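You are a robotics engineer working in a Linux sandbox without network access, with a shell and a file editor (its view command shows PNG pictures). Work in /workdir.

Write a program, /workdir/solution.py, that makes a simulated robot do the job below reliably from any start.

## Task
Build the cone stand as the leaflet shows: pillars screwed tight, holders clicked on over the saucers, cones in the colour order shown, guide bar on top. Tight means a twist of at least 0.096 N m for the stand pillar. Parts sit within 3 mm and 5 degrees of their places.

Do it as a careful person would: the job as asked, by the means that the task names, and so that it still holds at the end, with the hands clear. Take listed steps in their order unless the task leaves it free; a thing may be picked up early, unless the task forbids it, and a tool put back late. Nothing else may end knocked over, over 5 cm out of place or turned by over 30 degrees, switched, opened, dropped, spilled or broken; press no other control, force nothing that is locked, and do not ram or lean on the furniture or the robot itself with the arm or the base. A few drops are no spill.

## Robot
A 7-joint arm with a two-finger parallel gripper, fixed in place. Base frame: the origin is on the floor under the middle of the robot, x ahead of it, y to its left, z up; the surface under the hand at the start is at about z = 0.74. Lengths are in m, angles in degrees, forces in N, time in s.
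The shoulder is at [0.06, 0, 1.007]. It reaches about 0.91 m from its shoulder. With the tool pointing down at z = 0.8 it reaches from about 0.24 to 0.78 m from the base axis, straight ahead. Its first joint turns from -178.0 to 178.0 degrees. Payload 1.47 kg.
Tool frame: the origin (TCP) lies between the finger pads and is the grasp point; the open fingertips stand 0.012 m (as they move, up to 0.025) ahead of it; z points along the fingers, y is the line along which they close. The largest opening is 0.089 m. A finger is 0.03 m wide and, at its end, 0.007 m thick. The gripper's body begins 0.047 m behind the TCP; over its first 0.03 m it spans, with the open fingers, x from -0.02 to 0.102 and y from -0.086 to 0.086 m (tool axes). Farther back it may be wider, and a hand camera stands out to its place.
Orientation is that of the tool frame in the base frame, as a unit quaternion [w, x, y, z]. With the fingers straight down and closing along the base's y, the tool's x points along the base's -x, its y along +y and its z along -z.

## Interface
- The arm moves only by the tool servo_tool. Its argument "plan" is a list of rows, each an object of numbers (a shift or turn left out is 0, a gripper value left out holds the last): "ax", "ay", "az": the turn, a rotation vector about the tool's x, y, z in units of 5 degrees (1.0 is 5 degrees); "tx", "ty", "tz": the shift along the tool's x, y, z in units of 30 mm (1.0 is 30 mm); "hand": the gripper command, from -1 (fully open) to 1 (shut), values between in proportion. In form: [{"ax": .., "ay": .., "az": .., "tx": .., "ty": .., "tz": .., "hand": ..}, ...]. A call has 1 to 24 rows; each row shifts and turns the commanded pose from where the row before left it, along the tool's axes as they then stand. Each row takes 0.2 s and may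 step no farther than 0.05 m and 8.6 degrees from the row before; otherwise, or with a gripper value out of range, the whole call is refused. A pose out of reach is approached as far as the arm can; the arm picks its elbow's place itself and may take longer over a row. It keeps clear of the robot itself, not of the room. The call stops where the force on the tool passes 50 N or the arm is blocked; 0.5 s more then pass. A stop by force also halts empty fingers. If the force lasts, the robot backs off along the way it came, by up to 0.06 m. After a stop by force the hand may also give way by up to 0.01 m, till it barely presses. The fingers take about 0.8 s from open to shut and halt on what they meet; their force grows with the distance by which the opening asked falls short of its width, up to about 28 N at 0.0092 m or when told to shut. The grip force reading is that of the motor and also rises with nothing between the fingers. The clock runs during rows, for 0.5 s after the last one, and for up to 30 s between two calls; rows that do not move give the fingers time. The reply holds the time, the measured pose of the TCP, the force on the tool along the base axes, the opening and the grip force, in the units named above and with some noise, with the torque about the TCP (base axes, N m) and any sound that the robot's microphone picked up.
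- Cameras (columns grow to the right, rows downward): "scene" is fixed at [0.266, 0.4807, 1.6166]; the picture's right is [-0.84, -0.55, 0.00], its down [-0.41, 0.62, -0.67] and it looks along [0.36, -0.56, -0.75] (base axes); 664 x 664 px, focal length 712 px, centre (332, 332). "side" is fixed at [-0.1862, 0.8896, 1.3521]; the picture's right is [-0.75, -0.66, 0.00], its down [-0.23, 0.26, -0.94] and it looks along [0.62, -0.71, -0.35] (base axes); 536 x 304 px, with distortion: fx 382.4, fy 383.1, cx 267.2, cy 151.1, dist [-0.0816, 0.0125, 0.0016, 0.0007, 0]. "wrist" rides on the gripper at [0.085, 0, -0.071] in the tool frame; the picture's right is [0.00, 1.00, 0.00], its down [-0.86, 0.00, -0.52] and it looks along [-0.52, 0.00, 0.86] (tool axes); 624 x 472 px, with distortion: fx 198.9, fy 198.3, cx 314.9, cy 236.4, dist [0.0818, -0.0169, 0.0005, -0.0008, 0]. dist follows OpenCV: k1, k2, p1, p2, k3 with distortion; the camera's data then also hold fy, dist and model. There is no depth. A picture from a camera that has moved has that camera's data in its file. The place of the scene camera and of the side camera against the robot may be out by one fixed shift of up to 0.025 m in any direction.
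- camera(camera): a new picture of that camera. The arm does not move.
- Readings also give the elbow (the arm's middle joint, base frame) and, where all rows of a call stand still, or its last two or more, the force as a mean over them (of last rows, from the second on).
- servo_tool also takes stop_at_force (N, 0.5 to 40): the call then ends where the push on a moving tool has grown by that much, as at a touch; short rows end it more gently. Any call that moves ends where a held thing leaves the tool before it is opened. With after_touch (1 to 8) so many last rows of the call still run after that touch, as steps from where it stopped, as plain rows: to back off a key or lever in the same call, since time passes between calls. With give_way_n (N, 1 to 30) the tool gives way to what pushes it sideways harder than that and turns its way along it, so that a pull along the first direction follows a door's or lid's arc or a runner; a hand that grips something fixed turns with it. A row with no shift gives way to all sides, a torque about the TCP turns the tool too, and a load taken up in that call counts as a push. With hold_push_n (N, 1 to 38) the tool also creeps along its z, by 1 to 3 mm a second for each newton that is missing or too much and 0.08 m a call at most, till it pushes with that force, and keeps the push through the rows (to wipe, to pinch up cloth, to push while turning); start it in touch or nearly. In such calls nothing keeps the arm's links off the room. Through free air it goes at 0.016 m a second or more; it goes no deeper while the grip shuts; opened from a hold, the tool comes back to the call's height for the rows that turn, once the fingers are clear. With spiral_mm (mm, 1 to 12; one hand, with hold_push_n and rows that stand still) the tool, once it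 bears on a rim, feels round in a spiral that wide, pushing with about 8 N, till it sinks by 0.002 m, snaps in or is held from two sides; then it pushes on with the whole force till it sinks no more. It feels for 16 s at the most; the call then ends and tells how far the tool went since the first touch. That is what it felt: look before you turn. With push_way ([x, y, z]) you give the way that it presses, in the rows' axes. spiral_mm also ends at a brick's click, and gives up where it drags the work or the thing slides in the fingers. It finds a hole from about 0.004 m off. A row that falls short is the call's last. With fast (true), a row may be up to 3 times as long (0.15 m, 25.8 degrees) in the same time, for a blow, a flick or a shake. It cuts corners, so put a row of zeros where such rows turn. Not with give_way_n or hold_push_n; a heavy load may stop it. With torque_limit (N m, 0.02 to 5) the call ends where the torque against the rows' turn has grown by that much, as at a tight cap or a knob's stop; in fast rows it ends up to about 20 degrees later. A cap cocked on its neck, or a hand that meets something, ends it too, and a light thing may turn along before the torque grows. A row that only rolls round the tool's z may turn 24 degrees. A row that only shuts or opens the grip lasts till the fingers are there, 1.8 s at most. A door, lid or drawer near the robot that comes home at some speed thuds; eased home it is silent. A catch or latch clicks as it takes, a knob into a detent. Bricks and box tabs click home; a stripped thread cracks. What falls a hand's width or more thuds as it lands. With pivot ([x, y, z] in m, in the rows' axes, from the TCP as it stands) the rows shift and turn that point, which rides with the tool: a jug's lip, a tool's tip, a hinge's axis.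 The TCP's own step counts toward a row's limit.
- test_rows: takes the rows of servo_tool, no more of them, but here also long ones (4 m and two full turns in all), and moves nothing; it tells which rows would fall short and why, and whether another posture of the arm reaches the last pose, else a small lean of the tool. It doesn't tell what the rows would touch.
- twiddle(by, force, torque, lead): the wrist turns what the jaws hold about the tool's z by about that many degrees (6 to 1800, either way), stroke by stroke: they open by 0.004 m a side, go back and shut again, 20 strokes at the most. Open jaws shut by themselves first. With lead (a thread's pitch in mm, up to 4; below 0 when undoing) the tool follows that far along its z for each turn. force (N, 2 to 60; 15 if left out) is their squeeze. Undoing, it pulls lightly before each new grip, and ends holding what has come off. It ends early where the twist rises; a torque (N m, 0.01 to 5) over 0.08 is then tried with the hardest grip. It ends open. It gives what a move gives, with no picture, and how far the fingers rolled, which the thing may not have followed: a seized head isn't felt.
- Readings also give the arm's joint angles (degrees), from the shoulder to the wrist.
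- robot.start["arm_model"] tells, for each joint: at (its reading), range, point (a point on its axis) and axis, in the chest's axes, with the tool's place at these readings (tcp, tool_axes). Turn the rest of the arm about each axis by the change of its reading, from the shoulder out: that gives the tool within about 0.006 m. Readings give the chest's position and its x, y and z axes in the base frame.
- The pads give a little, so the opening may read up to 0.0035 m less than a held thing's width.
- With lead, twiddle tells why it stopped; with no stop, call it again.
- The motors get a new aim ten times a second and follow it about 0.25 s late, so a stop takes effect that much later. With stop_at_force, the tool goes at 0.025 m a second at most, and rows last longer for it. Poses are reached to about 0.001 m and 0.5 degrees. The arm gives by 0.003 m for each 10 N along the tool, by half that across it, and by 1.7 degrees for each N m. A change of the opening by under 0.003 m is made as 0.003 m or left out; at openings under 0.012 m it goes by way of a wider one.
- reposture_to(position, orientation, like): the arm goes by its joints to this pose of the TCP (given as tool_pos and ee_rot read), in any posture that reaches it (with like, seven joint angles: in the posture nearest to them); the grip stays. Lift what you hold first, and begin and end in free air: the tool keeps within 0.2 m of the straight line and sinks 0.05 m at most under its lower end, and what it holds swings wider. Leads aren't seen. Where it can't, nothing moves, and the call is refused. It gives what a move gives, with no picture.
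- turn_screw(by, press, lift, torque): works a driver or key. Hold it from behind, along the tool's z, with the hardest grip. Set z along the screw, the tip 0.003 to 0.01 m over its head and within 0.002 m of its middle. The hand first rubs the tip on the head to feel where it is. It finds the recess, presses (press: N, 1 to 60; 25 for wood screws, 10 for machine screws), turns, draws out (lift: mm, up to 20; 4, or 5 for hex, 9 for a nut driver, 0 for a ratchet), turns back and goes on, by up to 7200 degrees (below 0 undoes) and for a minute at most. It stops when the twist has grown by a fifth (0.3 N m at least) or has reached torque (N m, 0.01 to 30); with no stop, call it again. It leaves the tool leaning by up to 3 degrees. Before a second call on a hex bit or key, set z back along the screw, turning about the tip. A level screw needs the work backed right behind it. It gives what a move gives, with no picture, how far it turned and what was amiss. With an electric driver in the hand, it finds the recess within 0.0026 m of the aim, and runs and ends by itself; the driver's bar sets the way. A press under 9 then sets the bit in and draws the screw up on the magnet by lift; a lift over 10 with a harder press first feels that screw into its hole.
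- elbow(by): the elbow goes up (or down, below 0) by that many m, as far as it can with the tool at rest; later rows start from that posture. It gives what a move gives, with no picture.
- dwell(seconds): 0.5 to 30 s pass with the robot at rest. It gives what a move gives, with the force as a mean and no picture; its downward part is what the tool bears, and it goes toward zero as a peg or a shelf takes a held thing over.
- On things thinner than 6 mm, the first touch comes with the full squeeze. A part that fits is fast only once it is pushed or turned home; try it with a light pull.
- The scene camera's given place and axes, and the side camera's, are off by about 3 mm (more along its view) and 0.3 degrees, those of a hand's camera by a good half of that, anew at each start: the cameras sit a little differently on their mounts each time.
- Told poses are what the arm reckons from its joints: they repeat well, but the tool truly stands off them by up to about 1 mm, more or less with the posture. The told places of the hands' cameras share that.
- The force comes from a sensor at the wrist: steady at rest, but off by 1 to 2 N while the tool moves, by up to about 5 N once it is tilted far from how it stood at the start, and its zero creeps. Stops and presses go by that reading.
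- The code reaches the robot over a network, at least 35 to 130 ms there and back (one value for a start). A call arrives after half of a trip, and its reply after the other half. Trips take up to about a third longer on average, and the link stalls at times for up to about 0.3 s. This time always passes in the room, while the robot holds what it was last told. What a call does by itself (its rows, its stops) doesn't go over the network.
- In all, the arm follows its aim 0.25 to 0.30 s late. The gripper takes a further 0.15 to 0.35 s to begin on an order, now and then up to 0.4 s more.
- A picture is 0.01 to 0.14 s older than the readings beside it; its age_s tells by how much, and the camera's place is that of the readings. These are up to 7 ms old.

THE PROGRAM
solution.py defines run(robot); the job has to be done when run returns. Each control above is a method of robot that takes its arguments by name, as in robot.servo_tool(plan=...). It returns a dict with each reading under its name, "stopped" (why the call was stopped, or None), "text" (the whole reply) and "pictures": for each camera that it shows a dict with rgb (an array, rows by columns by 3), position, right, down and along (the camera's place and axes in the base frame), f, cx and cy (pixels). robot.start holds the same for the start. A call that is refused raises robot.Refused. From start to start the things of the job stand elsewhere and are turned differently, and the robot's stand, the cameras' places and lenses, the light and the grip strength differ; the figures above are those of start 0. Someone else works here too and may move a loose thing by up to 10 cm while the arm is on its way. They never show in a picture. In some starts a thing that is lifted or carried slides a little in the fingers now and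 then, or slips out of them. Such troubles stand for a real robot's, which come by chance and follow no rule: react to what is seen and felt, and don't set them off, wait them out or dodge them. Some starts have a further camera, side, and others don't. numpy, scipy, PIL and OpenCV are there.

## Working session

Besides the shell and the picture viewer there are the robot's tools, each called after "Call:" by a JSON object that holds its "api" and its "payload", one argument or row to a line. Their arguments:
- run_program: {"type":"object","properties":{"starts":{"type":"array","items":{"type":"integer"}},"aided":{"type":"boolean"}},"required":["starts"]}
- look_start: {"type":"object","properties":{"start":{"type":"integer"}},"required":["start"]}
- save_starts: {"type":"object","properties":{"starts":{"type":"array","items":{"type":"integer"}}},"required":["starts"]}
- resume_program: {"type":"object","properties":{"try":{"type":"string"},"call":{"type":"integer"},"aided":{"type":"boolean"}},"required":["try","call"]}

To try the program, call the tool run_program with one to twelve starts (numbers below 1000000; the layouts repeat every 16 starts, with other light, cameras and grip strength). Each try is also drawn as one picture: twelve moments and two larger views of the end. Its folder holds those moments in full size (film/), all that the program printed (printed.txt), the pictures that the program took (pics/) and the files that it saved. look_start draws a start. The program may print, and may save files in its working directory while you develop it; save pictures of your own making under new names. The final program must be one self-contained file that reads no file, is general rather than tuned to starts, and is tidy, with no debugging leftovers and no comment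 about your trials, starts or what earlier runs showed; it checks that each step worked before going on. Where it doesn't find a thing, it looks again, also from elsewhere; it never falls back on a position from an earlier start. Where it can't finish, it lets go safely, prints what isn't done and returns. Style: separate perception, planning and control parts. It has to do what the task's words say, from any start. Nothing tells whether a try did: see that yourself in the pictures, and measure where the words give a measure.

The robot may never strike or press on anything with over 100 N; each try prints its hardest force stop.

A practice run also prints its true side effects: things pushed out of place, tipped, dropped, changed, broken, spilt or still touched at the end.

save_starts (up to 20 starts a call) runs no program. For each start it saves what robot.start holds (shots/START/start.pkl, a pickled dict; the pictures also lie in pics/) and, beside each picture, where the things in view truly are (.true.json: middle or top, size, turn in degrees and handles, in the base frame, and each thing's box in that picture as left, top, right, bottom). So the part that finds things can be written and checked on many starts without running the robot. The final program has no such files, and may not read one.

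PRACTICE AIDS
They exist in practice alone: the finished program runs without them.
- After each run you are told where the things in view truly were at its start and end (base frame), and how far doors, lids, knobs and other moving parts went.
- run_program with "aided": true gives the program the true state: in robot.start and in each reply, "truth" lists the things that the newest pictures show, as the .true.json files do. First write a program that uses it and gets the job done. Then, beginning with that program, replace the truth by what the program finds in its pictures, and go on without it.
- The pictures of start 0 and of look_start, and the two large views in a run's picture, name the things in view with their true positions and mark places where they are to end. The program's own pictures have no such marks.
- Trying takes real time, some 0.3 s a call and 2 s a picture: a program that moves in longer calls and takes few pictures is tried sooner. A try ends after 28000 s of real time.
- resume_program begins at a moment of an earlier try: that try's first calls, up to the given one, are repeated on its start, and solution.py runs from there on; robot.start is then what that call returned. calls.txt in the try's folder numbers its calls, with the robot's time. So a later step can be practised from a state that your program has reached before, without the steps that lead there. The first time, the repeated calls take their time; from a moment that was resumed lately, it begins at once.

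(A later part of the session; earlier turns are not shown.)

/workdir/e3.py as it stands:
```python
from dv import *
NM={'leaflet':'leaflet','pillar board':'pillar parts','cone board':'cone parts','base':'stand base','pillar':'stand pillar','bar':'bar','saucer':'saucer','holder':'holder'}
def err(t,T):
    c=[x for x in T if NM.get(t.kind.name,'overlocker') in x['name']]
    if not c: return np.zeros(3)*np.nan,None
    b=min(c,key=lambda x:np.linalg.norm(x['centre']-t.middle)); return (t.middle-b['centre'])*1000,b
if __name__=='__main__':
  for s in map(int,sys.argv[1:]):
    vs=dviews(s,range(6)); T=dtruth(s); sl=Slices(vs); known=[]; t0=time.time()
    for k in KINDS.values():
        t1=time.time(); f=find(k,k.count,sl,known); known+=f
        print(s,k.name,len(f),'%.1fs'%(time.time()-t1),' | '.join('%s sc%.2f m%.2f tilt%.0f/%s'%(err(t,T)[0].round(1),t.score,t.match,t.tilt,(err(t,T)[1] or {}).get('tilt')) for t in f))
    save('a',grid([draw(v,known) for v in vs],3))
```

```bash
cd /workdir; cat src/g_job.py
```

```text
# ======================================================================================
# The job
# ======================================================================================

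SURVEY = [(0.40, azimuth, 1.02, 25) for azimuth in (-35, 0, 35)]  # radius, azimuth, height, lean
SURVEY += [(0.66, azimuth, 1.0, 18) for azimuth in (35, 0, -35)]
TIGHT_TORQUE = 0.13
LEAST_TURN = 720.0  # a pillar that stops sooner has jammed on its thread
LEAD_INS = {"pillar": 0.005, "holder": 0.030}  # how far over their seats they stand till fastened
PECKS = lathe((0, 0), sides=1) + lathe((0.0016, 0), (0.0032, 0), sides=6) + [
    apply(turn("z", 30), offset) for offset in lathe((0.0028, 0), sides=6)]  # round a pin, to find it
MOST_TROUBLES, MOST_MOVES = 20, 90


def survey_pose(radius, azimuth, height, lean, aside=0):
    return around_shoulder(radius, azimuth + aside, height) @ pointing(0, lean)


def free_pose(tool):
    """A pose high over the table, on the side where the tool is."""
    return survey_pose(0.42, np.clip(bearing(tool[:3, 3] - SHOULDER), -35, 35), 1.06, 0)


def is_at(part, place):
    return distance(part.pose, place) < 0.003 and part.tilt < 6


class Builder:
    def __init__(self, robot):
        self.arm, self.scene = Arm(robot), Scene()
        self.planner = Planner(self.scene)
        self.asides = itertools.cycle((0, 10, -10))
        self.colours = None
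        self.move = None  # the one under way
        self.stale = False  # whether the table has to be looked over again
        self.unfastened = None  # a part that stands on the base, yet to be screwed or pressed home
        self.turned = 0.0  # how far that part has been screwed

    # ----- looking and travelling -----

    def has_lost_grip(self):
        return self.scene.held and self.arm.opening < self.move.grip.width - 0.008

    def check_grip(self):
        if self.has_lost_grip():
            raise Trouble(f"the {self.scene.held.kind.name} has slipped")

    def look(self):
        self.check_grip()
        view = self.arm.view()
        if self.scene.held:
            self.scene.track_held(view)
            view.leave_out(self.scene.held)
        return view

    def watch(self):
        """A new view, which must agree with what is known of the loose parts."""
        view = self.look()
        if part := self.scene.moved_part(view):
            raise Moved(f"the {part.kind.name} has left its place")
        return view

    def watch_base(self, earlier=()):
        view = self.watch()
        if not self.scene.track_base([*earlier, view]):
            raise Moved("the base is not where it was")
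        return view

    def travel(self, goal):
        legs = self.planner.route(self.arm.tool, goal, self.arm.opening)
        if legs is None:
            raise Trouble("there is no clear way for the hand")
        self.arm.move([tool for leg in legs for tool in leg + leg[-1:]])

    def untwist(self):
        """Brings the arm back to its plain posture, high over the table."""
        if self.arm.is_twisted():
            free = shift(z=0.08 if self.scene.held else 0.0) @ free_pose(self.arm.tool)
            try:
                self.travel(free)
            except Trouble:
                self.arm.follow([lifted(self.arm.tool, free[2, 3])], 0.02)
            self.arm.reposture(free)

    def survey(self):
        """Views of the whole table, from other places than the last time."""
        views, aside = [], next(self.asides)
        for place in SURVEY[:3 if self.scene.held else 6]:
            self.travel(survey_pose(*place, aside))
            views.append(self.look())
        return views

    def base_views(self):
        views = []
        for heading in (-90, 0, 90):
            place = shift(*self.scene.one("base").middle[:2], 1.0)
            self.travel(place @ pointing(heading, 10) @ shift(-0.02))
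            views.append(self.look())
        return views

    def explore(self):
        """Finds all things, calibrates the camera on them and reads the leaflet."""
        scene, views = self.scene, []
        self.arm.reposture(free_pose(self.arm.tool))
        for _ in range(3):
            views = views[-9:] + self.survey()
            scene.take_stock(views)
            base, leaflet = scene.one("base"), scene.one("leaflet")
            if base and leaflet:
                views += self.base_views()
                scene.calibrate(views)
                scene.take_stock(views)
                self.colours = read_colour_order(leaflet, views) or self.colours
            if self.colours and not scene.missing():
                break
        if not self.colours:
            raise Trouble("the base was not found, or the leaflet could not be read")

    # ----- handling one part -----

    def close_in(self, move):
        """Brings the open hand over a part, looking at it twice; returns the pose to grasp it in."""
        part, arm = move.part, self.arm
        self.untwist()
        arm.open_to(move.opening)
        views, tool = [], move.pick
        for height in (0.11, 0.04):
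            hover = lifted(tool, tool[2, 3] + height)
            if views:
                arm.move([hover], 0.015)
            else:
                self.travel(hover)
            views.append(self.watch())
            if not self.scene.refine(part, views):
                raise Moved(f"the {part.kind.name} is not where it was")
            part.pose = spun_like(part, move.pick @ move.grip.in_tool)
            tool = part.pose @ inverse(move.grip.in_tool)
        return tool, views

    def pick(self, move, seats):
        """Takes a part, unless a close look shows it the other way round, or already on a seat."""
        part, arm = move.part, self.arm
        tool, views = self.close_in(move)
        if self.scene.tell_ends(part, views):
            return
        for name, seat in seats:
            seated = self.scene.one("base").pose @ seat
            if name == part.kind.name and name not in LEAD_INS and is_at(part, seated):
                part.seat = seat
                return
        arm.align(shift(z=arm.tool[2, 3] - tool[2, 3]) @ tool)
        self.planner.setbacks.append(tool)
        if arm.lower(tool) > 0.003:
            raise Trouble(f"the hand met something on its way to the {part.kind.name}")
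        arm.shut()
        if abs(arm.opening - move.grip.width) > 0.005:
            arm.open_to(max(move.opening, arm.opening + 0.01))
            raise Trouble(f"the fingers did not get the {part.kind.name}")
        self.planner.setbacks.pop()
        self.move, move.origin = move, part.pose
        self.scene.grasp(part, arm.tool)
        arm.rise(0.04)
        self.look()

    def release(self, play):
        self.check_grip()
        self.arm.open_to(self.arm.opening + play)
        self.scene.release(self.arm.tool)

    def bring_over(self, move, height):
        """Carries the held part to just over that height above its goal; returns the goal."""
        arm, views = self.arm, []
        for stage in range(3):
            goal = self.planner.goal_of(move, arm.tool if stage else None)
            if goal is None:
                raise Trouble(f"there is no room to put the {move.part.kind.name} down as it is held")
            tool = goal @ inverse(self.scene.in_tool)
            hover = lifted(tool, tool[2, 3] + height + (0.008 if stage else 0.035))
            if stage == 0 or angle_between(hover[:3, 0], arm.tool[:3, 0]) > 12:
                self.travel(hover)
            elif stage == 1 and (left := arm.lower(hover)) > 0.002:
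                self.scene.note_sag(arm.tool, left + 0.008)
                arm.rise(0.008)
            else:
                arm.align(hover)
            if stage < 2:
                views.append(self.watch() if move.goals else self.watch_base(views))
        return goal

    def set_down(self, move):
        part, goal = move.part, self.bring_over(move, 0.0)
        if self.arm.lower(shift(z=-0.008) @ goal @ inverse(self.scene.in_tool), 3.0) > 0.016:
            raise Moved(f"the {part.kind.name} met something on its way down")
        self.release(0.018)
        part.pose, part.slack = goal, FLAT
        self.arm.rise(0.06)
        self.stale = move.failures > 0 or min(abs(part.tilt - tilt) for tilt in part.kind.level_tilts) > 3

    def thread_on(self, tool, entry, lead_in):
        """Lowers the held part along its pin, whose tip meets it at entry over the tool's goal."""
        goal, on_pin = shift(z=-0.003) @ tool, 0.003 + (entry + lead_in) / 2
        left = self.arm.lower(goal)
        for count, offset in enumerate(PECKS):
            self.check_grip()
            if left < lead_in + 0.008 or (left < on_pin and count >= 2):
                break
            left = self.arm.peck(pose(offset) @ goal)
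        return left < on_pin

    def find_stud(self, tool):
        """Pecks about with the held pillar till it sinks deeper than where it met the stud's top."""
        goal = shift(z=-0.003) @ tool
        top = self.arm.peck(goal @ shift(y=0.004))
        for offset in PECKS:
            self.check_grip()
            sunk = top - self.arm.peck(pose(offset) @ goal)
            if sunk > 0.003:
                return sunk < 0.0075  # any deeper, and it stands beside the stud
            top -= min(sunk, 0)
        return False

    def mount(self, move):
        part, base, name = move.part, self.scene.one("base"), family(move.part.kind)
        entry, lead_in = ENTRY_HEIGHTS[name] - move.seat[2, 3], LEAD_INS.get(name, 0.0)
        goal = self.bring_over(move, entry)
        tool = goal @ inverse(self.scene.in_tool)
        if not (self.find_stud(tool) if name == "pillar" else self.thread_on(tool, entry, lead_in)):
            raise Trouble(f"the {part.kind.name} did not go on")
        self.release(0.022 if name == "pillar" else 0.012)
        move.seat = inverse(base.pose) @ goal
        if lead_in:
            part.seat, self.unfastened, self.turned = move.seat @ shift(z=lead_in), part, 0.0
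            self.scene.follow_base()
        else:
            self.arm.rise(0.07)
            if not self.scene.confirm_seated(part, move.seat, self.watch_base()):
                raise Trouble(f"the {part.kind.name} is not seen on its seat")
            part.seat = move.seat
            self.scene.follow_base()

    def fasten(self, part):
        home = self.screw_tight(part) if part.kind.name == "pillar" else self.click_home(part)
        part.seat, self.unfastened = self.move.seat if home else None, None
        self.scene.follow_base()
        if not home:
            raise Trouble(f"the {part.kind.name} could not be fastened")
        self.arm.rise(0.07)
        self.watch_base()

    def screw_tight(self, pillar):
        """Turns a pillar down by its head till the torque rises; False if it never does."""
        arm = self.arm
        if distance(arm.tool, self.planner.screwing_pose(pillar)) > 0.005 or not arm.is_set_to_roll():
            arm.rise(0.07)
            arm.open_to(0.04)
            self.travel(shift(z=0.06) @ self.planner.screwing_pose(pillar))
            self.watch_base()
            tool = self.planner.screwing_pose(pillar)
            arm.align(shift(z=arm.tool[2, 3] - tool[2, 3]) @ tool)
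            if arm.lower(tool) > 0.003:
                raise Trouble("the hand met something on its way to the pillar")
        for _ in range(5):
            angle, tight = arm.screw(1800, TIGHT_TORQUE)
            self.turned += angle
            if tight and self.turned > LEAST_TURN:
                return True
            if tight:
                arm.screw(-self.turned - 120, 2 * TIGHT_TORQUE)
                self.turned = 0.0
        return False

    def click_home(self, holder):
        """Presses a holder down with the shut fingertips; False if it is not on its spindle."""
        arm, base = self.arm, self.scene.one("base")
        arm.rise(0.04)
        arm.shut()
        tool = self.planner.press_pose(base.pose @ self.move.seat, holder)
        if tool is None:
            raise Trouble("there is no room to press the holder")
        self.travel(shift(z=0.045) @ tool)
        arm.align(shift(z=0.04) @ tool)
        arm.lower(shift(z=-0.002) @ tool)
        if arm.tool[2, 3] > tool[2, 3] + 0.003:
            snapped = arm.press()
            if arm.tool[2, 3] > tool[2, 3] + 0.003:
                raise Trouble("the holder does not go home")
            if snapped:
                return True
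        arm.rise(0.07)
        return self.scene.confirm_seated(holder, self.move.seat, self.look())

    # ----- when things go wrong -----

    def let_go(self):
        """Opens the hand; what it may still hold is first lowered onto whatever lies under it."""
        arm, holding = self.arm, self.arm.opening > 0.002
        if holding:
            arm.lower(shift(z=TABLE + 0.02 - arm.tool[2, 3]) @ arm.tool, 2.0)
        arm.open_to(arm.opening + 0.025)
        self.scene.release(arm.tool)
        if holding:
            arm.rise(0.06)

    def recover(self, trouble):
        """Gets the hand clear; looks the table over again, unless a held part only needs a new try."""
        arm, scene, move = self.arm, self.scene, self.move
        arm.follow([lifted(arm.tool, arm.tool[2, 3] + 0.05)], 0.012)
        if self.has_lost_grip():
            self.let_go()
        self.untwist()
        if self.stale or isinstance(trouble, Moved) or not scene.held:
            self.look_over()
        if scene.held:
            move.failures += 1
            move.goals = self.planner.goals_after_failure(move)

    def look_over(self):
        """Finds the loose things anew; a part that fell may also have landed on its pin."""
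        self.stale, base = True, self.scene.one("base")
        hints = [Thing(KINDS[name], base.pose @ seat @ shift(z=LEAD_INS.get(name, 0.0)))
                 for name, seat in self.open_steps()[0]]
        views = self.survey()
        self.scene.take_stock(views, hints)
        if self.scene.missing() and not self.scene.held:
            self.scene.take_stock(views + self.survey() + self.base_views(), hints)
        self.stale = False

    def give_up(self):
        """Puts down what the hand holds, and takes the hand clear."""
        arm = self.arm
        if self.scene.held:
            try:
                self.move.goals = self.planner.flat_goals(self.scene.held)
                self.set_down(self.move)
            except Trouble:
                self.let_go()
        arm.follow([lifted(arm.tool, max(arm.tool[2, 3], 1.0))], 0.012)

    # ----- the steps -----

    def steps(self):
        """The leaflet's steps, each a list of (kind of part, its seat in the frame of the base)."""
        steps = [[("pillar", at) for at in STUDS], [("saucer", at) for at in SPINDLES],
                 [("holder", at) for at in SPINDLES],
                 [(colour + " cone", at) for colour, at in zip(self.colours, SPINDLES)],
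                 [("bar", SPINDLES[1])]]
        return [[(name, shift(*at, SEAT_HEIGHTS[family(KINDS[name])])) for name, at in step]
                for step in steps]

    def open_steps(self):
        """The steps that are not done yet, with the seats that are still empty."""
        steps = [[(name, seat) for name, seat in step
                  if not any(distance(part.seat, seat) < 0.001 for part in self.scene.mounted(name))]
                 for step in self.steps()]
        return [step for step in steps if step]

    def advance(self, seats):
        """Makes the easiest move towards filling one of the seats."""
        if not (self.scene.held or self.unfastened):
            first = {name: seat for name, seat in seats[::-1]}
            moves = [self.planner.plan(part, seat) for name, seat in first.items()
                     for part in self.scene.loose(name)]
            if not any(moves):
                raise Trouble("no part for the next step is found within reach")
            self.pick(min(filter(None, moves), key=lambda move: move.cost), seats)
        if self.scene.held:
            (self.set_down if self.move.goals else self.mount)(self.move)
        if self.unfastened:
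            self.fasten(self.unfastened)

    def build(self):
        self.explore()
        troubles, trouble = 0, None
        for _ in range(MOST_MOVES):
            if not self.open_steps():
                self.arm.follow([lifted(self.arm.tool, self.arm.tool[2, 3] + 0.08)], 0.02)
                return
            try:
                if trouble:
                    self.recover(trouble)
                elif self.stale:
                    self.look_over()
                else:
                    self.advance(self.open_steps()[0])
                trouble = None
            except Trouble as new_trouble:
                troubles, trouble = troubles + 1, new_trouble
                if troubles > MOST_TROUBLES:
                    raise
        raise Trouble("it takes too many moves")

    def undone(self):
        if not self.colours:
            return ["all parts"]
        return [name for step in self.open_steps() for name, _ in step]


def run(robot):
    builder = Builder(robot)
    try:
        builder.build()
    except (Trouble, robot.Refused) as reason:
        builder.give_up()
        print(f"Stopped: {reason}. Not mounted: {', '.join(builder.undone()) or 'nothing'}.")
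    else:
        print("The cone stand is built.")
```

```bash
cd /workdir; cat dev.py; echo ------; cat dev_pil.py; echo ------; cat build.py; echo -----; cat lg.sh; echo ----; cat dv.py; echo; echo -----; cat e36.py; echo ----; cat e8.py; cat p1.py
```

```text
# ---------------- development logging (not part of the final program) ----------------
import pickle as _pk, time as _time, traceback as _tb, os as _os
_JL = open('joints.txt', 'w', buffering=1); _LOG = open('log.txt', 'w', buffering=1); _ST = dict(n=0, truth=[], calls=0, clock=0, t0=_time.time())
def L(*a): print('%4d %6.1f' % (_ST['calls'], _ST['clock']), *a, file=_LOG)
_NM = {'leaflet': 'leaflet', 'pillar board': 'pillar parts', 'cone board': 'cone parts', 'base': 'stand base', 'pillar': 'stand pillar', 'bar': 'bar', 'saucer': 'saucer', 'holder': 'holder'}
def _err(t):
    c = [x for x in _ST['truth'] if _NM.get(t.kind.name, 'overlocker') in x['name']]
    if not c: return '%s m%.2f at %s tilt %.0f' % (t.kind.name, t.match, t.middle.round(3), t.tilt)
    b = min(c, key=lambda x: np.linalg.norm(x['centre'] - t.middle))
    y = ' yaw %.1f' % (wrap(2 * (bearing(t.pose[:, 0]) - b['yaw'])) / 2) if t.kind.name in ('base', 'bar') else ''
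    return '%s m%.2f err %s tilt %.0f/%s%s' % (t.kind.name, t.match, ((t.middle - b['centre']) * 1000).round(1), t.tilt, b['tilt'], y)
class _Robot:
    def __init__(s, r): s.r = r; s.start = r.start; s.Refused = r.Refused
    def __getattr__(s, name):
        def call(**k):
            if _ST['calls'] > 1300 or _time.time() - _ST['t0'] > 4500: raise RuntimeError('watchdog')
            o = _drop(s, name, k) or getattr(s.r, name)(**k); _JL.write('%d %s %s %s\n' % (_ST['calls'] + 1, name, o.get('tool_pos'), o.get('joint angles'))); _ST['calls'] += 1; _ST['clock'] = o.get('clock', _ST['clock'])
            if name == 'camera':
                _ST['truth'] = o.get('truth', []); _ST['pic'] = o['pictures']['wrist']
            else:
                extra = [l for l in o['text'].split('\n') if not l.startswith(('clock', 'tool_pos', 'ee_rot', 'force', 'mean', 'wrist', 'width', 'grasp', 'joint', 'elbow', 'chest', 'truth', 'stops so far'))]
                if extra or name != 'servo_tool' or set(k) - {'plan'} or 'hand' in k['plan'][0]:
                    L('    ', name, {a: b for a, b in k.items() if a not in ('plan', 'push_way', 'position', 'orientation', 'like')}, o.get('tool_pos'), 'F', o.get('force'), 'w', o.get('width'), 'J2 %.0f J3 %.0f J7 %.0f' % (o['joint angles'][1], o['joint angles'][2], o['joint angles'][6]), re.sub(r'stops so far: \d+, the hardest at \d+ N', '', ' | '.join(extra)).replace('the force on the tool changed by as much as was asked; the commanded pose now lies on the row\'s line, as far along as the tool got','TOUCH')[:330])
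            return o
        return call
_DROPPED = collections.Counter(); _RNG = []
def _drop(s, name, k):
    B = _ST.get('B')
    if not (B and B.scene.held and name == 'servo_tool' and set(k) == {'plan'} and len(k['plan']) > 7): return None
    if not _RNG: _RNG.append(np.random.default_rng(int(s.start['pictures']['wrist']['rgb'].sum()) + SEED))
    fam = family(B.scene.held.kind); p, most = DROP.get(fam, (0, 0))
    if _DROPPED[fam] >= most or _RNG[0].random() > p: return None
    _DROPPED[fam] += 1; n = int(_RNG[0].integers(1, len(k['plan']) - 1)); rows = [dict(r) for r in k['plan'][:n + 3]]
    rows[n]['hand'] = float(np.clip(1 - 2 * (B.arm.opening + 0.012) / OPEN, -1, 1))
    s.r.servo_tool(plan=rows); o = s.r.servo_tool(plan=[{'hand': 1.0}]); _ST['calls'] += 1
    L('DROPPED', B.scene.held.kind.name, o['tool_pos']); print(_ST['calls'], 'DROPPED', fam)
    return dict(o, stopped='test drop')
def _wrap(cls, name, before=None, after=None):
    f = getattr(cls, name)
    def g(s, *a, **k):
        if before: before(s, *a)
        r = f(s, *a, **k)
        if after: after(s, r, *a)
        return r
    setattr(cls, name, g)
def _state(sc): return dict(things=[(t.kind.name, t.pose, t.slack, t.seat, t is sc.held) for t in sc.things], in_tool=sc.in_tool)
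def _looked(s, v):
    B = _ST['B']; _ST['n'] += 1
    _pk.dump(dict(pic=_ST['pic'], tcp=s.tool[:3, 3], tool=s.tool, opening=s.opening, truth=_ST['truth'], error=s.camera.error, mount=s.camera.mount, table=s.camera.table_colour, **_state(B.scene)), open('v%03d.pkl' % _ST['n'], 'wb'))
    _pk.dump(dict(error=s.camera.error, mount=s.camera.mount, table=s.camera.table_colour, colours=B.colours, bare=B.scene.bare_table, cloth=np.float32(B.scene.cloth_height), **_state(B.scene)), open('s%04d.pkl' % _ST['calls'], 'wb')) if False else None
_wrap(Arm, 'view', after=_looked)
_wrap(Scene, 'track_base', after=lambda s, r, v: L('  v%d track' % _ST['n'], r, _err(s.one('base'))))
_wrap(Scene, 'refine', after=lambda s, r, t, v: L('  v%d refine' % _ST['n'], r, _err(t)))
_wrap(Scene, 'confirm_seated', after=lambda s, r, t, *a: L('  v%d seated' % _ST['n'], r, _err(t)))
def _pre(s, v): _ST['pre'] = _err(Thing(s.held.kind, v.tool @ s.in_tool))
_wrap(Scene, 'track_held', before=_pre, after=lambda s, r, v: L('  v%d held' % _ST['n'], 's%.2f' % s.held.support, _err(s.held), '<-', _ST['pre'].split('err')[-1]))
def _stock(s, r, v, *a):
    L('STOCK v%d missing' % _ST['n'], s.missing(), ' '.join('%s%.2f' % (t.kind.name[:3], t.match) for t in s.things))
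    for t in s.things:
        if t.kind.loose and t.seat is None and t is not s.held and (t.attitude != 'upright' and t.kind.name != 'holder' or t.match < 0.25): L('     ', _err(t), t.middle.round(3))
_wrap(Scene, 'take_stock', after=_stock)
def _side(s, r, t, v):
    if t.kind.name == 'saucer': L('  ends', r, np.round(wall_contrast(t, v[-1]) or -1, 2))
    if t.kind.name == 'pillar' and t.attitude == 'lying': L('  ends', r, [round(pin_support(x, v, [o for o in s.things if o is not t]), 2) for x in (t, turned_over(t))])
_wrap(Scene, 'tell_ends', after=_side)
def _mv(s, m, *a): L('PICK', m.part.kind.name, m.part.middle.round(3), 'rest' if m.goals else 'mount', 'cost %.1f lean %.0f w %.3f' % (m.cost, angle_between(m.pick[:3, 2], -UP), m.grip.width))
_wrap(Builder, 'pick', before=_mv)
_wrap(Arm, 'lower', after=lambda s, r, g, *a: L('   lowered, left %.1f mm, xy off %s' % (r * 1000, ((s.tool - g)[:2, 3] * 1000).round(1))))
def _ckpt(s, *a):
    sc = s.scene; c = s.arm.camera
    _pk.dump(dict(error=c.error, mount=c.mount, table=c.table_colour, colours=s.colours, bare=sc.bare_table, cloth=np.float32(sc.cloth_height), **_state(sc)), open('c%04d.pkl' % _ST['calls'], 'wb')); L('CHECKPOINT')
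_wrap(Builder, 'advance', before=_ckpt)
def _ti(s, *a): Exception.__init__(s, *a); L('TROUBLE', *a); 'test drop' in a[0] or print('%d TROUBLE' % _ST['calls'], str(a[0])[:70])
Trouble.__init__ = _ti
def _restore(B, f):
    d = _pk.load(open(f, 'rb')); c = B.arm.camera; c.error, c.mount, c.table_colour = d['error'], d['mount'], d['table']
    B.colours = d['colours']; B.scene.bare_table, B.scene.cloth_height = d['bare'], d['cloth']
    B.scene.things = [Thing(KINDS[k], P, slack=sl, seat=se) for k, P, sl, se, h in d['things']]
    B.explore = lambda: None
_run = run
def run(robot):
    robot = _Robot(robot)
    if RESUME:
        _ST['calls'] = int(RESUME[-8:-4])
        if 'wrist' not in robot.start.get('pictures', {}): robot.start = dict(robot.start, pictures=robot.r.camera(camera='wrist')['pictures']); _ST['calls'] += 1
    def made(s, *a):
        _ST['B'] = s
        if RESUME: _restore(s, RESUME)
    _wrap(Builder, '__init__', after=made)
    try: _run(robot)
    except Exception: _tb.print_exc(file=_LOG); print(_tb.format_exc()[-200:])
    L('END real %.0f s cpu %.0f' % (_time.time() - _ST['t0'], _time.process_time())); print('end', _ST['calls'], _ST['clock'])
------
def _build(B):
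    B.explore()
    for k in range(2):
        seats = B.open_steps()[0][k:]
        part = B.scene.loose('pillar')[0]
        try:
            B.pick(B.planner.plan(part, seats[0][1]), seats); B.mount(B.move)
        except Trouble: pass
        if B.scene.held: B.scene.release(B.arm.tool)
        B.scene.things.remove(part)
        B.arm.follow([lifted(B.arm.tool, 1.0)], 0.02)
    L('FINAL from v%d' % (_ST['n'] + 1)); B.untwist(); B.survey(); B.base_views()
Builder.build = _build
------
import glob,sys
parts=[open(f).read().rstrip('\n') for f in sorted(glob.glob('/workdir/src/*.py'))]
txt='\n\n\n'.join(parts)+'\n'
open('/workdir/core.py','w').write(txt)
if len(sys.argv)>1:
    if sys.argv[1]=='final': open('/workdir/solution.py','w').write(txt)
    else:
        import os; res=sys.argv[2] if len(sys.argv)>2 else None
        open('/workdir/solution.py','w').write(txt+'\n\nRESUME = %r\nDROP = %s\nSEED = %s\n'%(res and '/workdir/'+res,os.environ.get('DROP','{}'),os.environ.get('SEED','0'))+''.join(open('/workdir/'+f).read() for f in sys.argv[1].split(',')))
-----
#!/bin/bash
# compact log view
cut -c1-${W:-230} $1/log.txt | grep -v "servo_tool {} " | grep -v CHECKPOINT | sed -E "s/ +/ /g; s/servo_tool \{'stop_at_force': ([0-9.]+)\}/guard\1/; s/stopped in row [0-9]+: //; s/'//g; s/ True / /"
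----
import subprocess; subprocess.run(['python','/workdir/build.py'])
from tools import *
import core as S, time
from core import *
def toolpose(o): return pose(o['tool_pos'],qmat(o['ee_rot']))
def dviews(s,ns):
    o=load(s); cam=Camera(o['pictures']['wrist'],toolpose(o))
    return [oview(cam,ds(s,n)) for n in ns]
def oview(cam,o,w=None): return View(cam,o['pictures']['wrist'],o['tool_pos'],o.get('width',w or .089))
def dtruth(s):
    T={}
    for n in range(9):
        for t in ds(s,n)['truth']: T[(t['name'],round(t['centre'][0]/.02),round(t['centre'][1]/.02))]=t
    return list(T.values())
CC=dict(table=(0,120,0),wood=(200,140,60),white=(255,255,255),grey=(150,150,190),black=(0,0,0),cloth=(0,80,255),teal=(0,220,220),red=(255,0,0),yellow=(255,255,0))
def classes(v):
    im=sum(v.likely[k][...,None]*np.array(c) for k,c in CC.items())+(1-sum(v.likely[k] for k in CC))[...,None]*np.array([255,0,255])
    return np.uint8(np.clip(im*(0.5+0.5*v.free[...,None]),0,255))
def draw(v,things,k=1,others=None):
    im=cv2.resize(v.rgb,None,fx=k,fy=k,interpolation=cv2.INTER_CUBIC)
    for t in things:
        for col,pts,ways,out,rim in outline(t,v,others if others is not None else things):
            for p,r in zip(v.project(apply(t.pose,pts))[0],rim):
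                cv2.circle(im,(int((p[0]+.5)*k),int((p[1]+.5)*k)),0 if k<3 else 1,(255,0,255) if r else (0,255,255),-1)
    return im
def crop(v,t,things,size=300,margin=1.25):
    uv,ok=v.camera.project(apply(inverse(v.pose),apply(t.pose,t.kind.corners)))
    c=(uv.min(0)+uv.max(0))/2; h=min(400,max(np.ptp(uv,axis=0).max()*margin,20)); k=size/h
    M=np.array([[k,0,size/2-k*c[0]],[0,k,size/2-k*c[1]]]); im=cv2.warpAffine(v.rgb,M,(size,size),flags=cv2.INTER_CUBIC)
    for col,pts,ways,out,rim in outline(t,v,things):
        for p,r in zip(v.project(apply(t.pose,pts))[0]@M[:,:2].T+M[:,2],rim): cv2.circle(im,(int(round(p[0])),int(round(p[1]))),1,(255,0,255) if r else (0,255,255),-1)
    return im
def truethings(T,colours=None):
    out=[]
    for t in T:
        n=t['name']; c=np.array(t['centre'])
        k={'cone stand base':'base','cone saucer':'saucer','stand pillar':'pillar','thread guide bar':'bar','cone holder':'holder','overlocker cone':'red cone','cone stand leaflet':'leaflet','pillar parts board':'pillar board','cone parts board':'cone board'}.get(n)
        if k is None or t['tilt']>3: continue
        K=KINDS[k]; yaw=t['yaw']+(90 if 'board' in k else 0)+(90 if k=='pillar' else 0)
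        P=pose(c)@turn('z',yaw)@pose(-K.middle)
        if 'board' in k: P[2,3]=TABLE
        out.append(Thing(K,P))
    return out
def truecal(s):
    vs=dviews(s,range(9)); th=truethings(dtruth(s))
    use=[t for t in th if t.kind.name in('base','pillar board','bar')]
    fit({t:stiffness(t.pose,[.0003]*3,(.05,.05,.3)) for t in use},vs,th,calibrate=True)
    return vs,th
def rundir(r,s=None): return sorted(glob.glob(f'/workdir/runs/{r:03d}_start{"*" if s is None else s}'))[0]
def vload(r,n,s=None):
    d=pickle.load(open(f'{rundir(r,s)}/v{n:03d}.pkl','rb')); cam=Camera(d['pic'],d['tool']); cam.mount,cam.error,cam.table_colour=d['mount'],d['error'],d['table']
    v=View(cam,d['pic'],d['tcp'],d['opening']); sc=Scene()
    for k,P,sl,se,h in d['things']:
        t=Thing(KINDS[k],P,slack=sl,seat=se); sc.things.append(t)
        if h: sc.held=t; sc.in_tool=sc.as_grasped=d['in_tool']; t.pose=v.tool@sc.in_tool
    cs=sorted(glob.glob(f'{rundir(r,s)}/c0*.pkl'))
    if cs: c=pickle.load(open(cs[0],'rb')); sc.bare_table,sc.cloth_height=c['bare'],c['cloth']
    return v,sc,d

-----
from dv import *
from e34 import *
ims=[]
for s in map(int,sys.argv[1:]):
    vs=[];T={}
    for n in range(16,25):
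        v,sc,d=vload(25,n,s); vs.append(v)
        for t in d['truth']:
            if 'stand pillar' in t['name']: T[tuple(t['centre'])]=t['tilt']
    t0=time.time(); sc.take_stock(vs[:6]); print(s,'%.0fs'%(time.time()-t0),sc.missing(),[k for k in T.items() if k[0][2]<.86])
    for t in sc.loose('pillar'):
        bv=best_views(t,vs[:6]); o=[x for x in sc.things if x is not t]
        print('    ',t.middle.round(3),'tilt %.0f m%.2f'%(t.tilt,t.match),'pin %.2f %.2f'%(pin_support(t,bv,o),pin_support(turned_over(t),bv,o)))
        ims.append(crop(bv[0],t,sc.things,250))
        B=builder(sc); m=B.planner.plan(t,B.open_steps()[0][0][1])
        print('       plan',m and ('%.1f'%m.cost,m.resting_goals and m.resting_goals.__name__,'lean %.0f'%angle_between(m.pick[:3,2],-UP)))
save('a',grid(ims,4))
----
from dv import *
import e3
for s in map(int,sys.argv[1:]):
    vs=dviews(s,range(9)); T=dtruth(s); t0=time.time(); sc=Scene(); sc.take_stock(vs[:6]); sc.calibrate(vs); sc.take_stock(vs)
    e,b=e3.err(sc.one('base'),T)
    print('S',s,'%.0fs'%(time.time()-t0),sc.missing(),'base',e.round(1),'yaw %.1f'%wrap(bearing(sc.one('base').pose[:,0])-b['yaw']),''.join(c[0] for c in read_colour_order(sc.one('leaflet'),vs) or '?'),'minmatch',' '.join('%s%.2f'%(k[:3],min(t.match for t in sc.things if k in t.kind.name)) for k in('leaf','board','bar','saucer','holder',' cone','pillar')))
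    for t in sc.things[1:]:
        e,b=e3.err(t,T)
        if np.abs(e[:2]).max()>2.2 or (abs(e[2])>2.2 and 'board' not in t.kind.name) or abs(t.tilt-b['tilt'])>4.5 or t.match<.2: print('   ',t.kind.name,e.round(1),'m%.2f tilt %.0f/%d'%(t.match,t.tilt,b['tilt']))
    pickle.dump(([(t.kind.name,t.pose,t.slack) for t in sc.things],sc.bare_table,sc.cloth_height),open(f'v/s{s}.pkl','wb'))
import re
def sub(f,a,b):
    t=open('src/'+f).read(); assert t.count(a)==1,(f,a,t.count(a)); open('src/'+f,'w').write(t.replace(a,b))
def between(f,a,b,new):
    t=open('src/'+f).read(); i=t.index(a); j=t.index(b,i) if b else len(t); open('src/'+f,'w').write(t[:i]+new+t[j:])
```

```bash
cd /workdir; nproc; python build.py; (timeout 550 python e8.py 0 1 2 3 4 5 6 7 > a.log 2>&1 &  timeout 550 python e8.py 8 9 10 11 12 13 14 15 > b.log 2>&1; wait); cat a.log b.log
```

```text
2
S 0 20s [] base [ 0.1  0.  -0.1] yaw -0.2 rty minmatch lea0.28 boa0.23 bar0.41 sau0.34 hol0.25  co0.38 pil0.31
S 1 19s [] base [-0.3  0.7 -0.1] yaw -0.0 rty minmatch lea0.39 boa0.30 bar0.38 sau0.45 hol0.30  co0.35 pil0.28
S 2 19s [] base [ 1.3  0.7 -0.1] yaw -0.3 rty minmatch lea0.42 boa0.39 bar0.50 sau0.53 hol0.33  co0.42 pil0.33
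S 3 20s [] base [-0.4 -0.2 -0.1] yaw 0.1 rty minmatch lea0.42 boa0.41 bar0.45 sau0.61 hol0.31  co0.41 pil0.25
S 4 19s [] base [-0.7 -0.2 -0.1] yaw 0.4 rty minmatch lea0.25 boa0.43 bar0.43 sau0.40 hol0.34  co0.36 pil0.31
S 5 18s [] base [ 0.5 -0.5 -0.1] yaw -0.3 rty minmatch lea0.40 boa0.40 bar0.42 sau0.36 hol0.33  co0.42 pil0.34
S 6 18s [] base [ 0.1 -0.4 -0.1] yaw -0.2 rty minmatch lea0.37 boa0.42 bar0.43 sau0.56 hol0.31  co0.35 pil0.29
S 7 18s [] base [-0.3 -1.3 -0.1] yaw 0.2 rty minmatch lea0.24 boa0.33 bar0.38 sau0.53 hol0.31  co0.33 pil0.26
    yellow cone [-0.7 -0.9  2.2] m0.35 tilt 81/76
S 8 19s [] base [ 0.2  0.  -0.1] yaw -0.2 rty minmatch lea0.45 boa0.43 bar0.43 sau0.44 hol0.35  co0.34 pil0.35
S 9 19s [] base [ 0.4  1.2 -0.1] yaw -0.5 rty minmatch lea0.29 boa0.39 bar0.42 sau0.42 hol0.31  co0.35 pil0.28
S 10 20s [] base [-0.8  0.6 -0.1] yaw 0.0 rty minmatch lea0.26 boa0.47 bar0.48 sau0.49 hol0.30  co0.46 pil0.32
    saucer [ 0.1 -0.2 -2.7] m0.54 tilt 11/0
S 11 19s [] base [-0.3 -0.3 -0.1] yaw 0.1 rty minmatch lea0.26 boa0.46 bar0.47 sau0.58 hol0.38  co0.48 pil0.32
S 12 20s [] base [ 0.6 -0.5 -0.1] yaw 0.2 rty minmatch lea0.40 boa0.48 bar0.50 sau0.53 hol0.35  co0.52 pil0.36
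S 13 18s [] base [-0.7  1.1 -0.1] yaw -0.1 rty minmatch lea0.42 boa0.38 bar0.33 sau0.38 hol0.32  co0.38 pil0.29
S 14 17s [] base [-0.1 -0.3 -0.2] yaw 0.2 rty minmatch lea0.34 boa0.45 bar0.45 sau0.50 hol0.28  co0.46 pil0.36
S 15 18s [] base [-0.5 -0.9 -0.1] yaw 0.1 rty minmatch lea0.41 boa0.35 bar0.41 sau0.49 hol0.30  co0.29 pil0.32
    yellow cone [ 0.8  0.7 -4.1] m0.29 tilt 96/89
```

```bash
cd /workdir; python build.py dev.py; tail -c 300 solution.py; grep -n "^RESUME\|^DROP\|^SEED" solution.py
```

```text
f RESUME: _restore(s, RESUME)
    _wrap(Builder, '__init__', after=made)
    try: _run(robot)
    except Exception: _tb.print_exc(file=_LOG); print(_tb.format_exc()[-200:])
    L('END real %.0f s cpu %.0f' % (_time.time() - _ST['t0'], _time.process_time())); print('end', _ST['calls'], _ST['clock'])
2070:RESUME = None
2071:DROP = {}
2072:SEED = 0
```

Call:
{"api": "run_program", "payload": {
  "starts": [5,6,8,9,10,2],
  "aided": true
}}

```text
start 5: the program ran to its end; ended at 1483 s after 752 calls; force stops 0; side effects: none; picture: runs/026_start5/film.png
truly, at the start (base frame, m): cone stand base middle [0.556, -0.03, 0.774], turned 175.0 degrees; cone saucer middle [0.475, 0.096, 0.754], turned 56.0 degrees; overlocker cone middle [0.734, 0.297, 0.799], turned -2.0 degrees; cone saucer middle [0.617, 0.15, 0.755], turned 90.0 degrees; overlocker cone middle [0.497, 0.21, 0.799], turned -18.0 degrees; cone saucer middle [0.723, 0.209, 0.755], turned 61.0 degrees; overlocker cone middle [0.617, 0.25, 0.799], turned 90.0 degrees; thread guide bar middle [0.617, -0.455, 0.761], turned 0.0 degrees; stand pillar middle [0.637, -0.385, 0.839], turned 90.0 degrees; stand pillar middle [0.717, -0.385, 0.839], turned 90.0 degrees; cone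 holder middle [0.668, -0.298, 0.764], turned -66.0 degrees; cone holder middle [0.511, -0.197, 0.755], turned -163.0 degrees; cone holder middle [0.62, -0.22, 0.755], turned 66.0 degrees; blue sample shorts middle [0.599, 0.443, 0.771], its own corners (two of the hem, then the upper outer ends) [[0.558, 0.403, 0.741], [0.685, 0.431, 0.742], [0.65, 0.481, 0.741], [0.514, 0.49, 0.741]], the middle of its top edge [0.603, 0.551, 0.744], 23% lying open; cone parts board middle [0.617, 0.2, 0.744], turned -90.0 degrees
truly, at the end (base frame, m): cone stand base middle [0.555, -0.03, 0.774], turned 175.0 degrees; cone saucer middle [0.481, -0.029, 0.762], turned 28.0 degrees; overlocker cone middle [0.63, -0.041, 0.81], turned -76.0 degrees; cone saucer middle [0.63, -0.041, 0.762], turned 100.0 degrees; overlocker cone middle [0.557, -0.035, 0.81], turned -29.0 degrees; cone saucer middle [0.555, -0.035, 0.762], turned 39.0 degrees; overlocker cone middle [0.481, -0.029, 0.81], turned 61.0 degrees; thread guide bar middle [0.626, -0.402, 0.753], turned 0.0 degrees; stand pillar middle [0.683, -0.045, 0.846], turned 153.0 degrees; stand pillar middle [0.427, -0.024, 0.846], turned 91.0 degrees; cone holder middle [0.48, -0.029, 0.785], turned 73.0 degrees; cone holder middle [0.63, -0.041, 0.785], turned -6.0 degrees; cone holder middle [0.555, -0.035, 0.785], turned -144.0 degrees; pillar parts board middle [0.617, -0.38, 0.749], turned -90.0 degrees; cone stand leaflet middle [0.862, -0.089, 0.873], turned -90.0 degrees
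100 TROUBLE the pillar did not go on
503 TROUBLE a move was stopped: stopped in row 5: the held thing left the tool; th
517 TROUBLE no part for the next step is found within reach
530 TROUBLE no part for the next step is found within reach
543 TROUBLE no part for the next step is found within reach
556 TROUBLE no part for the next step is found within reach
569 TROUBLE no part for the next step is found within reach
582 TROUBLE no part for the next step is found within reach
595 TROUBLE no part for the next step is found within reach
608 TROUBLE no part for the next step is found within reach
621 TROUBLE no part for the next step is found within reach
634 TROUBLE no part for the next step is found within reach
647 TROUBLE no part for the next step is found within reach
660 TROUBLE no part for the next step is found within reach
673 TROUBLE no part for the next step is found within reach
686 TROUBLE no part for the next step is found within reach
699 TROUBLE no part for the next step is found within reach
712 TROUBLE no part for the next step is found within reach
725 TROUBLE no part for the next step is found within reach
738 TROUBLE no part for the next step is found within reach
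751 TROUBLE no part for the next step is found within reach
Stopped: no part for the next step is found within reach. Not mounted: bar.
end 752 1483.2

start 6: the program ran to its end; ended at 917 s after 421 calls; force stops 0; side effects: none; picture: runs/026_start6/film.png
truly, at the start (base frame, m): cone stand base middle [0.568, 0.001, 0.774], turned 161.0 degrees; cone saucer middle [0.521, 0.269, 0.755], turned 107.0 degrees; overlocker cone middle [0.76, 0.417, 0.799], turned 159.0 degrees; cone saucer middle [0.617, 0.3, 0.755], turned 90.0 degrees; overlocker cone middle [0.389, 0.374, 0.763], turned -91.0 degrees; cone saucer middle [0.712, 0.3, 0.755], turned 90.0 degrees; overlocker cone middle [0.587, 0.433, 0.799], turned 72.0 degrees; thread guide bar middle [0.624, -0.298, 0.761], turned 1.0 degrees; stand pillar middle [0.643, -0.228, 0.839], turned 91.0 degrees; stand pillar middle [0.723, -0.227, 0.839], turned 91.0 degrees; cone holder middle [0.563, -0.237, 0.764], turned -124.0 degrees; cone holder middle [0.588, -0.168, 0.764], turned 3.0 degrees; cone holder middle [0.688, -0.174, 0.764], turned 90.0 degrees
truly, at the end (base frame, m): cone stand base middle [0.568, 0.001, 0.774], turned 161.0 degrees; cone saucer middle [0.566, -0.003, 0.762], turned 70.0 degrees; overlocker cone middle [0.637, -0.029, 0.81], turned 124.0 degrees; cone saucer middle [0.638, -0.028, 0.762], turned -2.0 degrees; overlocker cone middle [0.568, -0.004, 0.81], turned 3.0 degrees; cone saucer middle [0.496, 0.021, 0.762], turned -163.0 degrees; overlocker cone middle [0.496, 0.02, 0.81], turned -17.0 degrees; thread guide bar middle [0.567, -0.004, 0.925], turned -19.0 degrees; stand pillar middle [0.688, -0.046, 0.846], turned 92.0 degrees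; stand pillar middle [0.446, 0.038, 0.846], turned 107.0 degrees; cone holder middle [0.638, -0.028, 0.785], turned 33.0 degrees; cone holder middle [0.567, -0.004, 0.785], turned 134.0 degrees; cone holder middle [0.496, 0.021, 0.785], turned 132.0 degrees; cone stand leaflet middle [0.866, 0.07, 0.873], turned -89.0 degrees; pillar parts board middle [0.623, -0.223, 0.749], turned -89.0 degrees
The cone stand is built.
end 421 916.9

start 8: the program ran to its end; ended at 1034 s after 484 calls; force stops 0; side effects: none; picture: runs/026_start8/film.png
truly, at the start (base frame, m): cone stand base middle [0.557, -0.019, 0.774], turned -88.0 degrees; cone saucer middle [0.529, 0.222, 0.755], turned 170.0 degrees; overlocker cone middle [0.744, 0.326, 0.799], turned -64.0 degrees; cone saucer middle [0.688, 0.154, 0.755], turned 1.0 degrees; overlocker cone middle [0.428, 0.403, 0.763], turned 33.0 degrees; cone saucer middle [0.709, 0.232, 0.755], turned -81.0 degrees; overlocker cone middle [0.617, 0.3, 0.799], turned 90.0 degrees; thread guide bar middle [0.617, -0.405, 0.761], turned 0.0 degrees; stand pillar middle [0.637, -0.335, 0.839], turned 90.0 degrees; stand pillar middle [0.717, -0.335, 0.839], turned 90.0 degrees; cone holder middle [0.592, -0.199, 0.755], turned 116.0 degrees; cone holder middle [0.504, -0.192, 0.755], turned 103.0 degrees; cone holder middle [0.565, -0.289, 0.764], turned 115.0 degrees; pillar parts board middle [0.617, -0.33, 0.749], turned -90.0 degrees
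truly, at the end (base frame, m): cone stand base middle [0.556, -0.02, 0.774], turned -88.0 degrees; cone saucer middle [0.559, 0.055, 0.762], turned -153.0 degrees; overlocker cone middle [0.558, 0.055, 0.81], turned -42.0 degrees; cone saucer middle [0.565, -0.094, 0.762], turned 4.0 degrees; overlocker cone middle [0.562, -0.019, 0.81], turned -13.0 degrees; cone saucer middle [0.562, -0.019, 0.762], turned -158.0 degrees; overlocker cone middle [0.564, -0.094, 0.81], turned -56.0 degrees; thread guide bar middle [0.562, -0.019, 0.925], turned -88.0 degrees; stand pillar middle [0.556, 0.109, 0.846], turned 173.0 degrees; stand pillar middle [0.566, -0.147, 0.846], turned 84.0 degrees; cone holder middle [0.564, -0.094, 0.785], turned 63.0 degrees; cone holder middle [0.561, -0.019, 0.785], turned 159.0 degrees; cone holder middle [0.558, 0.056, 0.785], turned 35.0 degrees; cone stand leaflet middle [0.862, -0.04, 0.873], turned -90.0 degrees; cone parts board middle [0.617, 0.25, 0.744], turned -90.0 degrees
225 TROUBLE the holder is not where it was
The cone stand is built.
end 484 1033.7

start 9: the program ran to its end; ended at 1039 s after 473 calls; force stops 0; side effects: none; picture: runs/026_start9/film.png
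truly, at the start (base frame, m): cone stand base middle [0.681, -0.037, 0.774], turned -85.0 degrees; cone saucer middle [0.484, 0.176, 0.755], turned 108.0 degrees; overlocker cone middle [0.722, 0.335, 0.799], turned 69.0 degrees; cone saucer middle [0.609, 0.224, 0.755], turned 178.0 degrees; overlocker cone middle [0.389, 0.288, 0.763], turned -88.0 degrees; cone saucer middle [0.712, 0.2, 0.755], turned 90.0 degrees; overlocker cone middle [0.571, 0.345, 0.799], turned 26.0 degrees; thread guide bar middle [0.617, -0.405, 0.761], turned 0.0 degrees; stand pillar middle [0.637, -0.335, 0.839], turned 90.0 degrees; stand pillar middle [0.717, -0.335, 0.839], turned 90.0 degrees; cone holder middle [0.558, -0.281, 0.764], turned 36.0 degrees; cone holder middle [0.502, -0.176, 0.755], turned 49.0 degrees; cone holder middle [0.711, -0.244, 0.764], turned -4.0 degrees
truly, at the end (base frame, m): cone stand base middle [0.681, -0.036, 0.774], turned -86.0 degrees; cone saucer middle [0.692, -0.112, 0.762], turned -39.0 degrees; overlocker cone middle [0.681, 0.04, 0.81], turned 107.0 degrees; cone saucer middle [0.681, 0.039, 0.762], turned -155.0 degrees; overlocker cone middle [0.687, -0.036, 0.81], turned 143.0 degrees; cone saucer middle [0.686, -0.035, 0.762], turned 32.0 degrees; overlocker cone middle [0.691, -0.11, 0.81], turned -124.0 degrees; thread guide bar middle [0.687, -0.035, 0.925], turned -85.0 degrees; stand pillar middle [0.676, 0.092, 0.846], turned 161.0 degrees; stand pillar middle [0.696, -0.164, 0.846], turned 86.0 degrees; cone holder middle [0.686, -0.036, 0.785], turned 129.0 degrees; cone holder middle [0.68, 0.039, 0.785], turned -50.0 degrees; cone holder middle [0.692, -0.111, 0.785], turned -136.0 degrees; cone stand leaflet middle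 [0.862, -0.04, 0.873], turned -90.0 degrees
255 TROUBLE the holder is not where it was
The cone stand is built.
end 473 1039.1

start 10: the program ran to its end; ended at 1330 s after 621 calls; force stops 0; side effects: none; picture: runs/026_start10/film.png
truly, at the start (base frame, m): cone stand base middle [0.572, 0.096, 0.774], turned 4.0 degrees; cone saucer middle [0.491, 0.309, 0.755], turned -58.0 degrees; overlocker cone middle [0.736, 0.417, 0.799], turned 123.0 degrees; cone saucer middle [0.599, 0.285, 0.755], turned 93.0 degrees; overlocker cone middle [0.493, 0.42, 0.799], turned 82.0 degrees; cone saucer middle [0.697, 0.26, 0.755], turned 49.0 degrees; overlocker cone middle [0.598, 0.392, 0.799], turned -71.0 degrees; thread guide bar middle [0.62, -0.312, 0.761], turned 0.0 degrees; stand pillar middle [0.641, -0.242, 0.839], turned 90.0 degrees; stand pillar middle [0.721, -0.242, 0.839], turned 90.0 degrees; cone holder middle [0.529, -0.06, 0.755], turned -47.0 degrees; cone holder middle [0.587, -0.207, 0.764], turned -44.0 degrees; cone holder middle [0.672, -0.137, 0.764], turned 7.0 degrees; pillar parts board middle [0.62, -0.237, 0.749], turned -90.0 degrees
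truly, at the end (base frame, m): cone stand base middle [0.572, 0.097, 0.774], turned 4.0 degrees; cone saucer middle [0.571, 0.102, 0.762], turned 61.0 degrees; overlocker cone middle [0.497, 0.095, 0.81], turned -39.0 degrees; cone saucer middle [0.646, 0.107, 0.762], turned -32.0 degrees; overlocker cone middle [0.572, 0.102, 0.81], turned 54.0 degrees; cone saucer middle [0.497, 0.097, 0.762], turned 31.0 degrees; overlocker cone middle [0.647, 0.108, 0.81], turned -57.0 degrees; thread guide bar middle [0.572, 0.102, 0.925], turned 4.0 degrees; stand pillar middle [0.444, 0.093, 0.846], turned 114.0 degrees; stand pillar middle [0.699, 0.111, 0.846], turned 98.0 degrees; cone holder middle [0.497, 0.096, 0.785], turned 150.0 degrees; cone holder middle [0.572, 0.102, 0.785], turned -114.0 degrees; cone holder middle [0.646, 0.107, 0.785], turned 168.0 degrees; cone stand leaflet middle [0.867, 0.053, 0.873], turned -90.0 degrees; cone parts board middle [0.617, 0.35, 0.744], turned -90.0 degrees
99 TROUBLE the saucer has slipped
166 TROUBLE a move was stopped: stopped in row 10: the held thing left the tool; t
438 TROUBLE the holder is not where it was
534 TROUBLE a move was stopped: stopped in row 4: the held thing left the tool; th
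The cone stand is built.
end 621 1329.5

start 2: the program ran to its end; ended at 966 s after 488 calls; force stops 0; side effects: none; picture: runs/026_start2/film.png
truly, at the start (base frame, m): cone stand base middle [0.55, 0.01, 0.774], turned 8.0 degrees; cone saucer middle [0.509, 0.16, 0.755], turned -123.0 degrees; overlocker cone middle [0.773, 0.396, 0.763], turned 115.0 degrees; cone saucer middle [0.603, 0.211, 0.755], turned -102.0 degrees; overlocker cone middle [0.514, 0.333, 0.799], turned 38.0 degrees; cone saucer middle [0.694, 0.191, 0.755], turned 91.0 degrees; overlocker cone middle [0.608, 0.336, 0.799], turned 41.0 degrees; thread guide bar middle [0.617, -0.405, 0.761], turned 0.0 degrees; stand pillar middle [0.637, -0.335, 0.839], turned 90.0 degrees; stand pillar middle [0.717, -0.335, 0.839], turned 90.0 degrees; cone holder middle [0.686, -0.174, 0.755], turned 92.0 degrees; cone holder middle [0.519, -0.351, 0.764], turned -143.0 degrees; cone holder middle [0.655, -0.292, 0.764], turned -98.0 degrees; pillar parts board middle [0.617, -0.33, 0.749], turned -90.0 degrees
truly, at the end (base frame, m): cone stand base middle [0.55, 0.011, 0.774], turned 8.0 degrees; cone saucer middle [0.623, 0.025, 0.762], turned -151.0 degrees; overlocker cone middle [0.475, 0.006, 0.81], turned -158.0 degrees; cone saucer middle [0.549, 0.016, 0.762], turned -131.0 degrees; overlocker cone middle [0.551, 0.016, 0.81], turned -6.0 degrees; cone saucer middle [0.476, 0.006, 0.762], turned 37.0 degrees; overlocker cone middle [0.624, 0.026, 0.81], turned -29.0 degrees; thread guide bar middle [0.55, 0.016, 0.925], turned 7.0 degrees; stand pillar middle [0.422, -0.001, 0.846], turned 149.0 degrees; stand pillar middle [0.676, 0.033, 0.846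], turned 104.0 degrees; cone holder middle [0.624, 0.026, 0.785], turned -77.0 degrees; cone holder middle [0.549, 0.016, 0.785], turned 138.0 degrees; cone holder middle [0.475, 0.006, 0.785], turned 86.0 degrees; cone stand leaflet middle [0.862, -0.04, 0.873], turned -90.0 degrees; cone parts board middle [0.598, 0.239, 0.744], turned -89.0 degrees
The cone stand is built.
end 488 965.6
```

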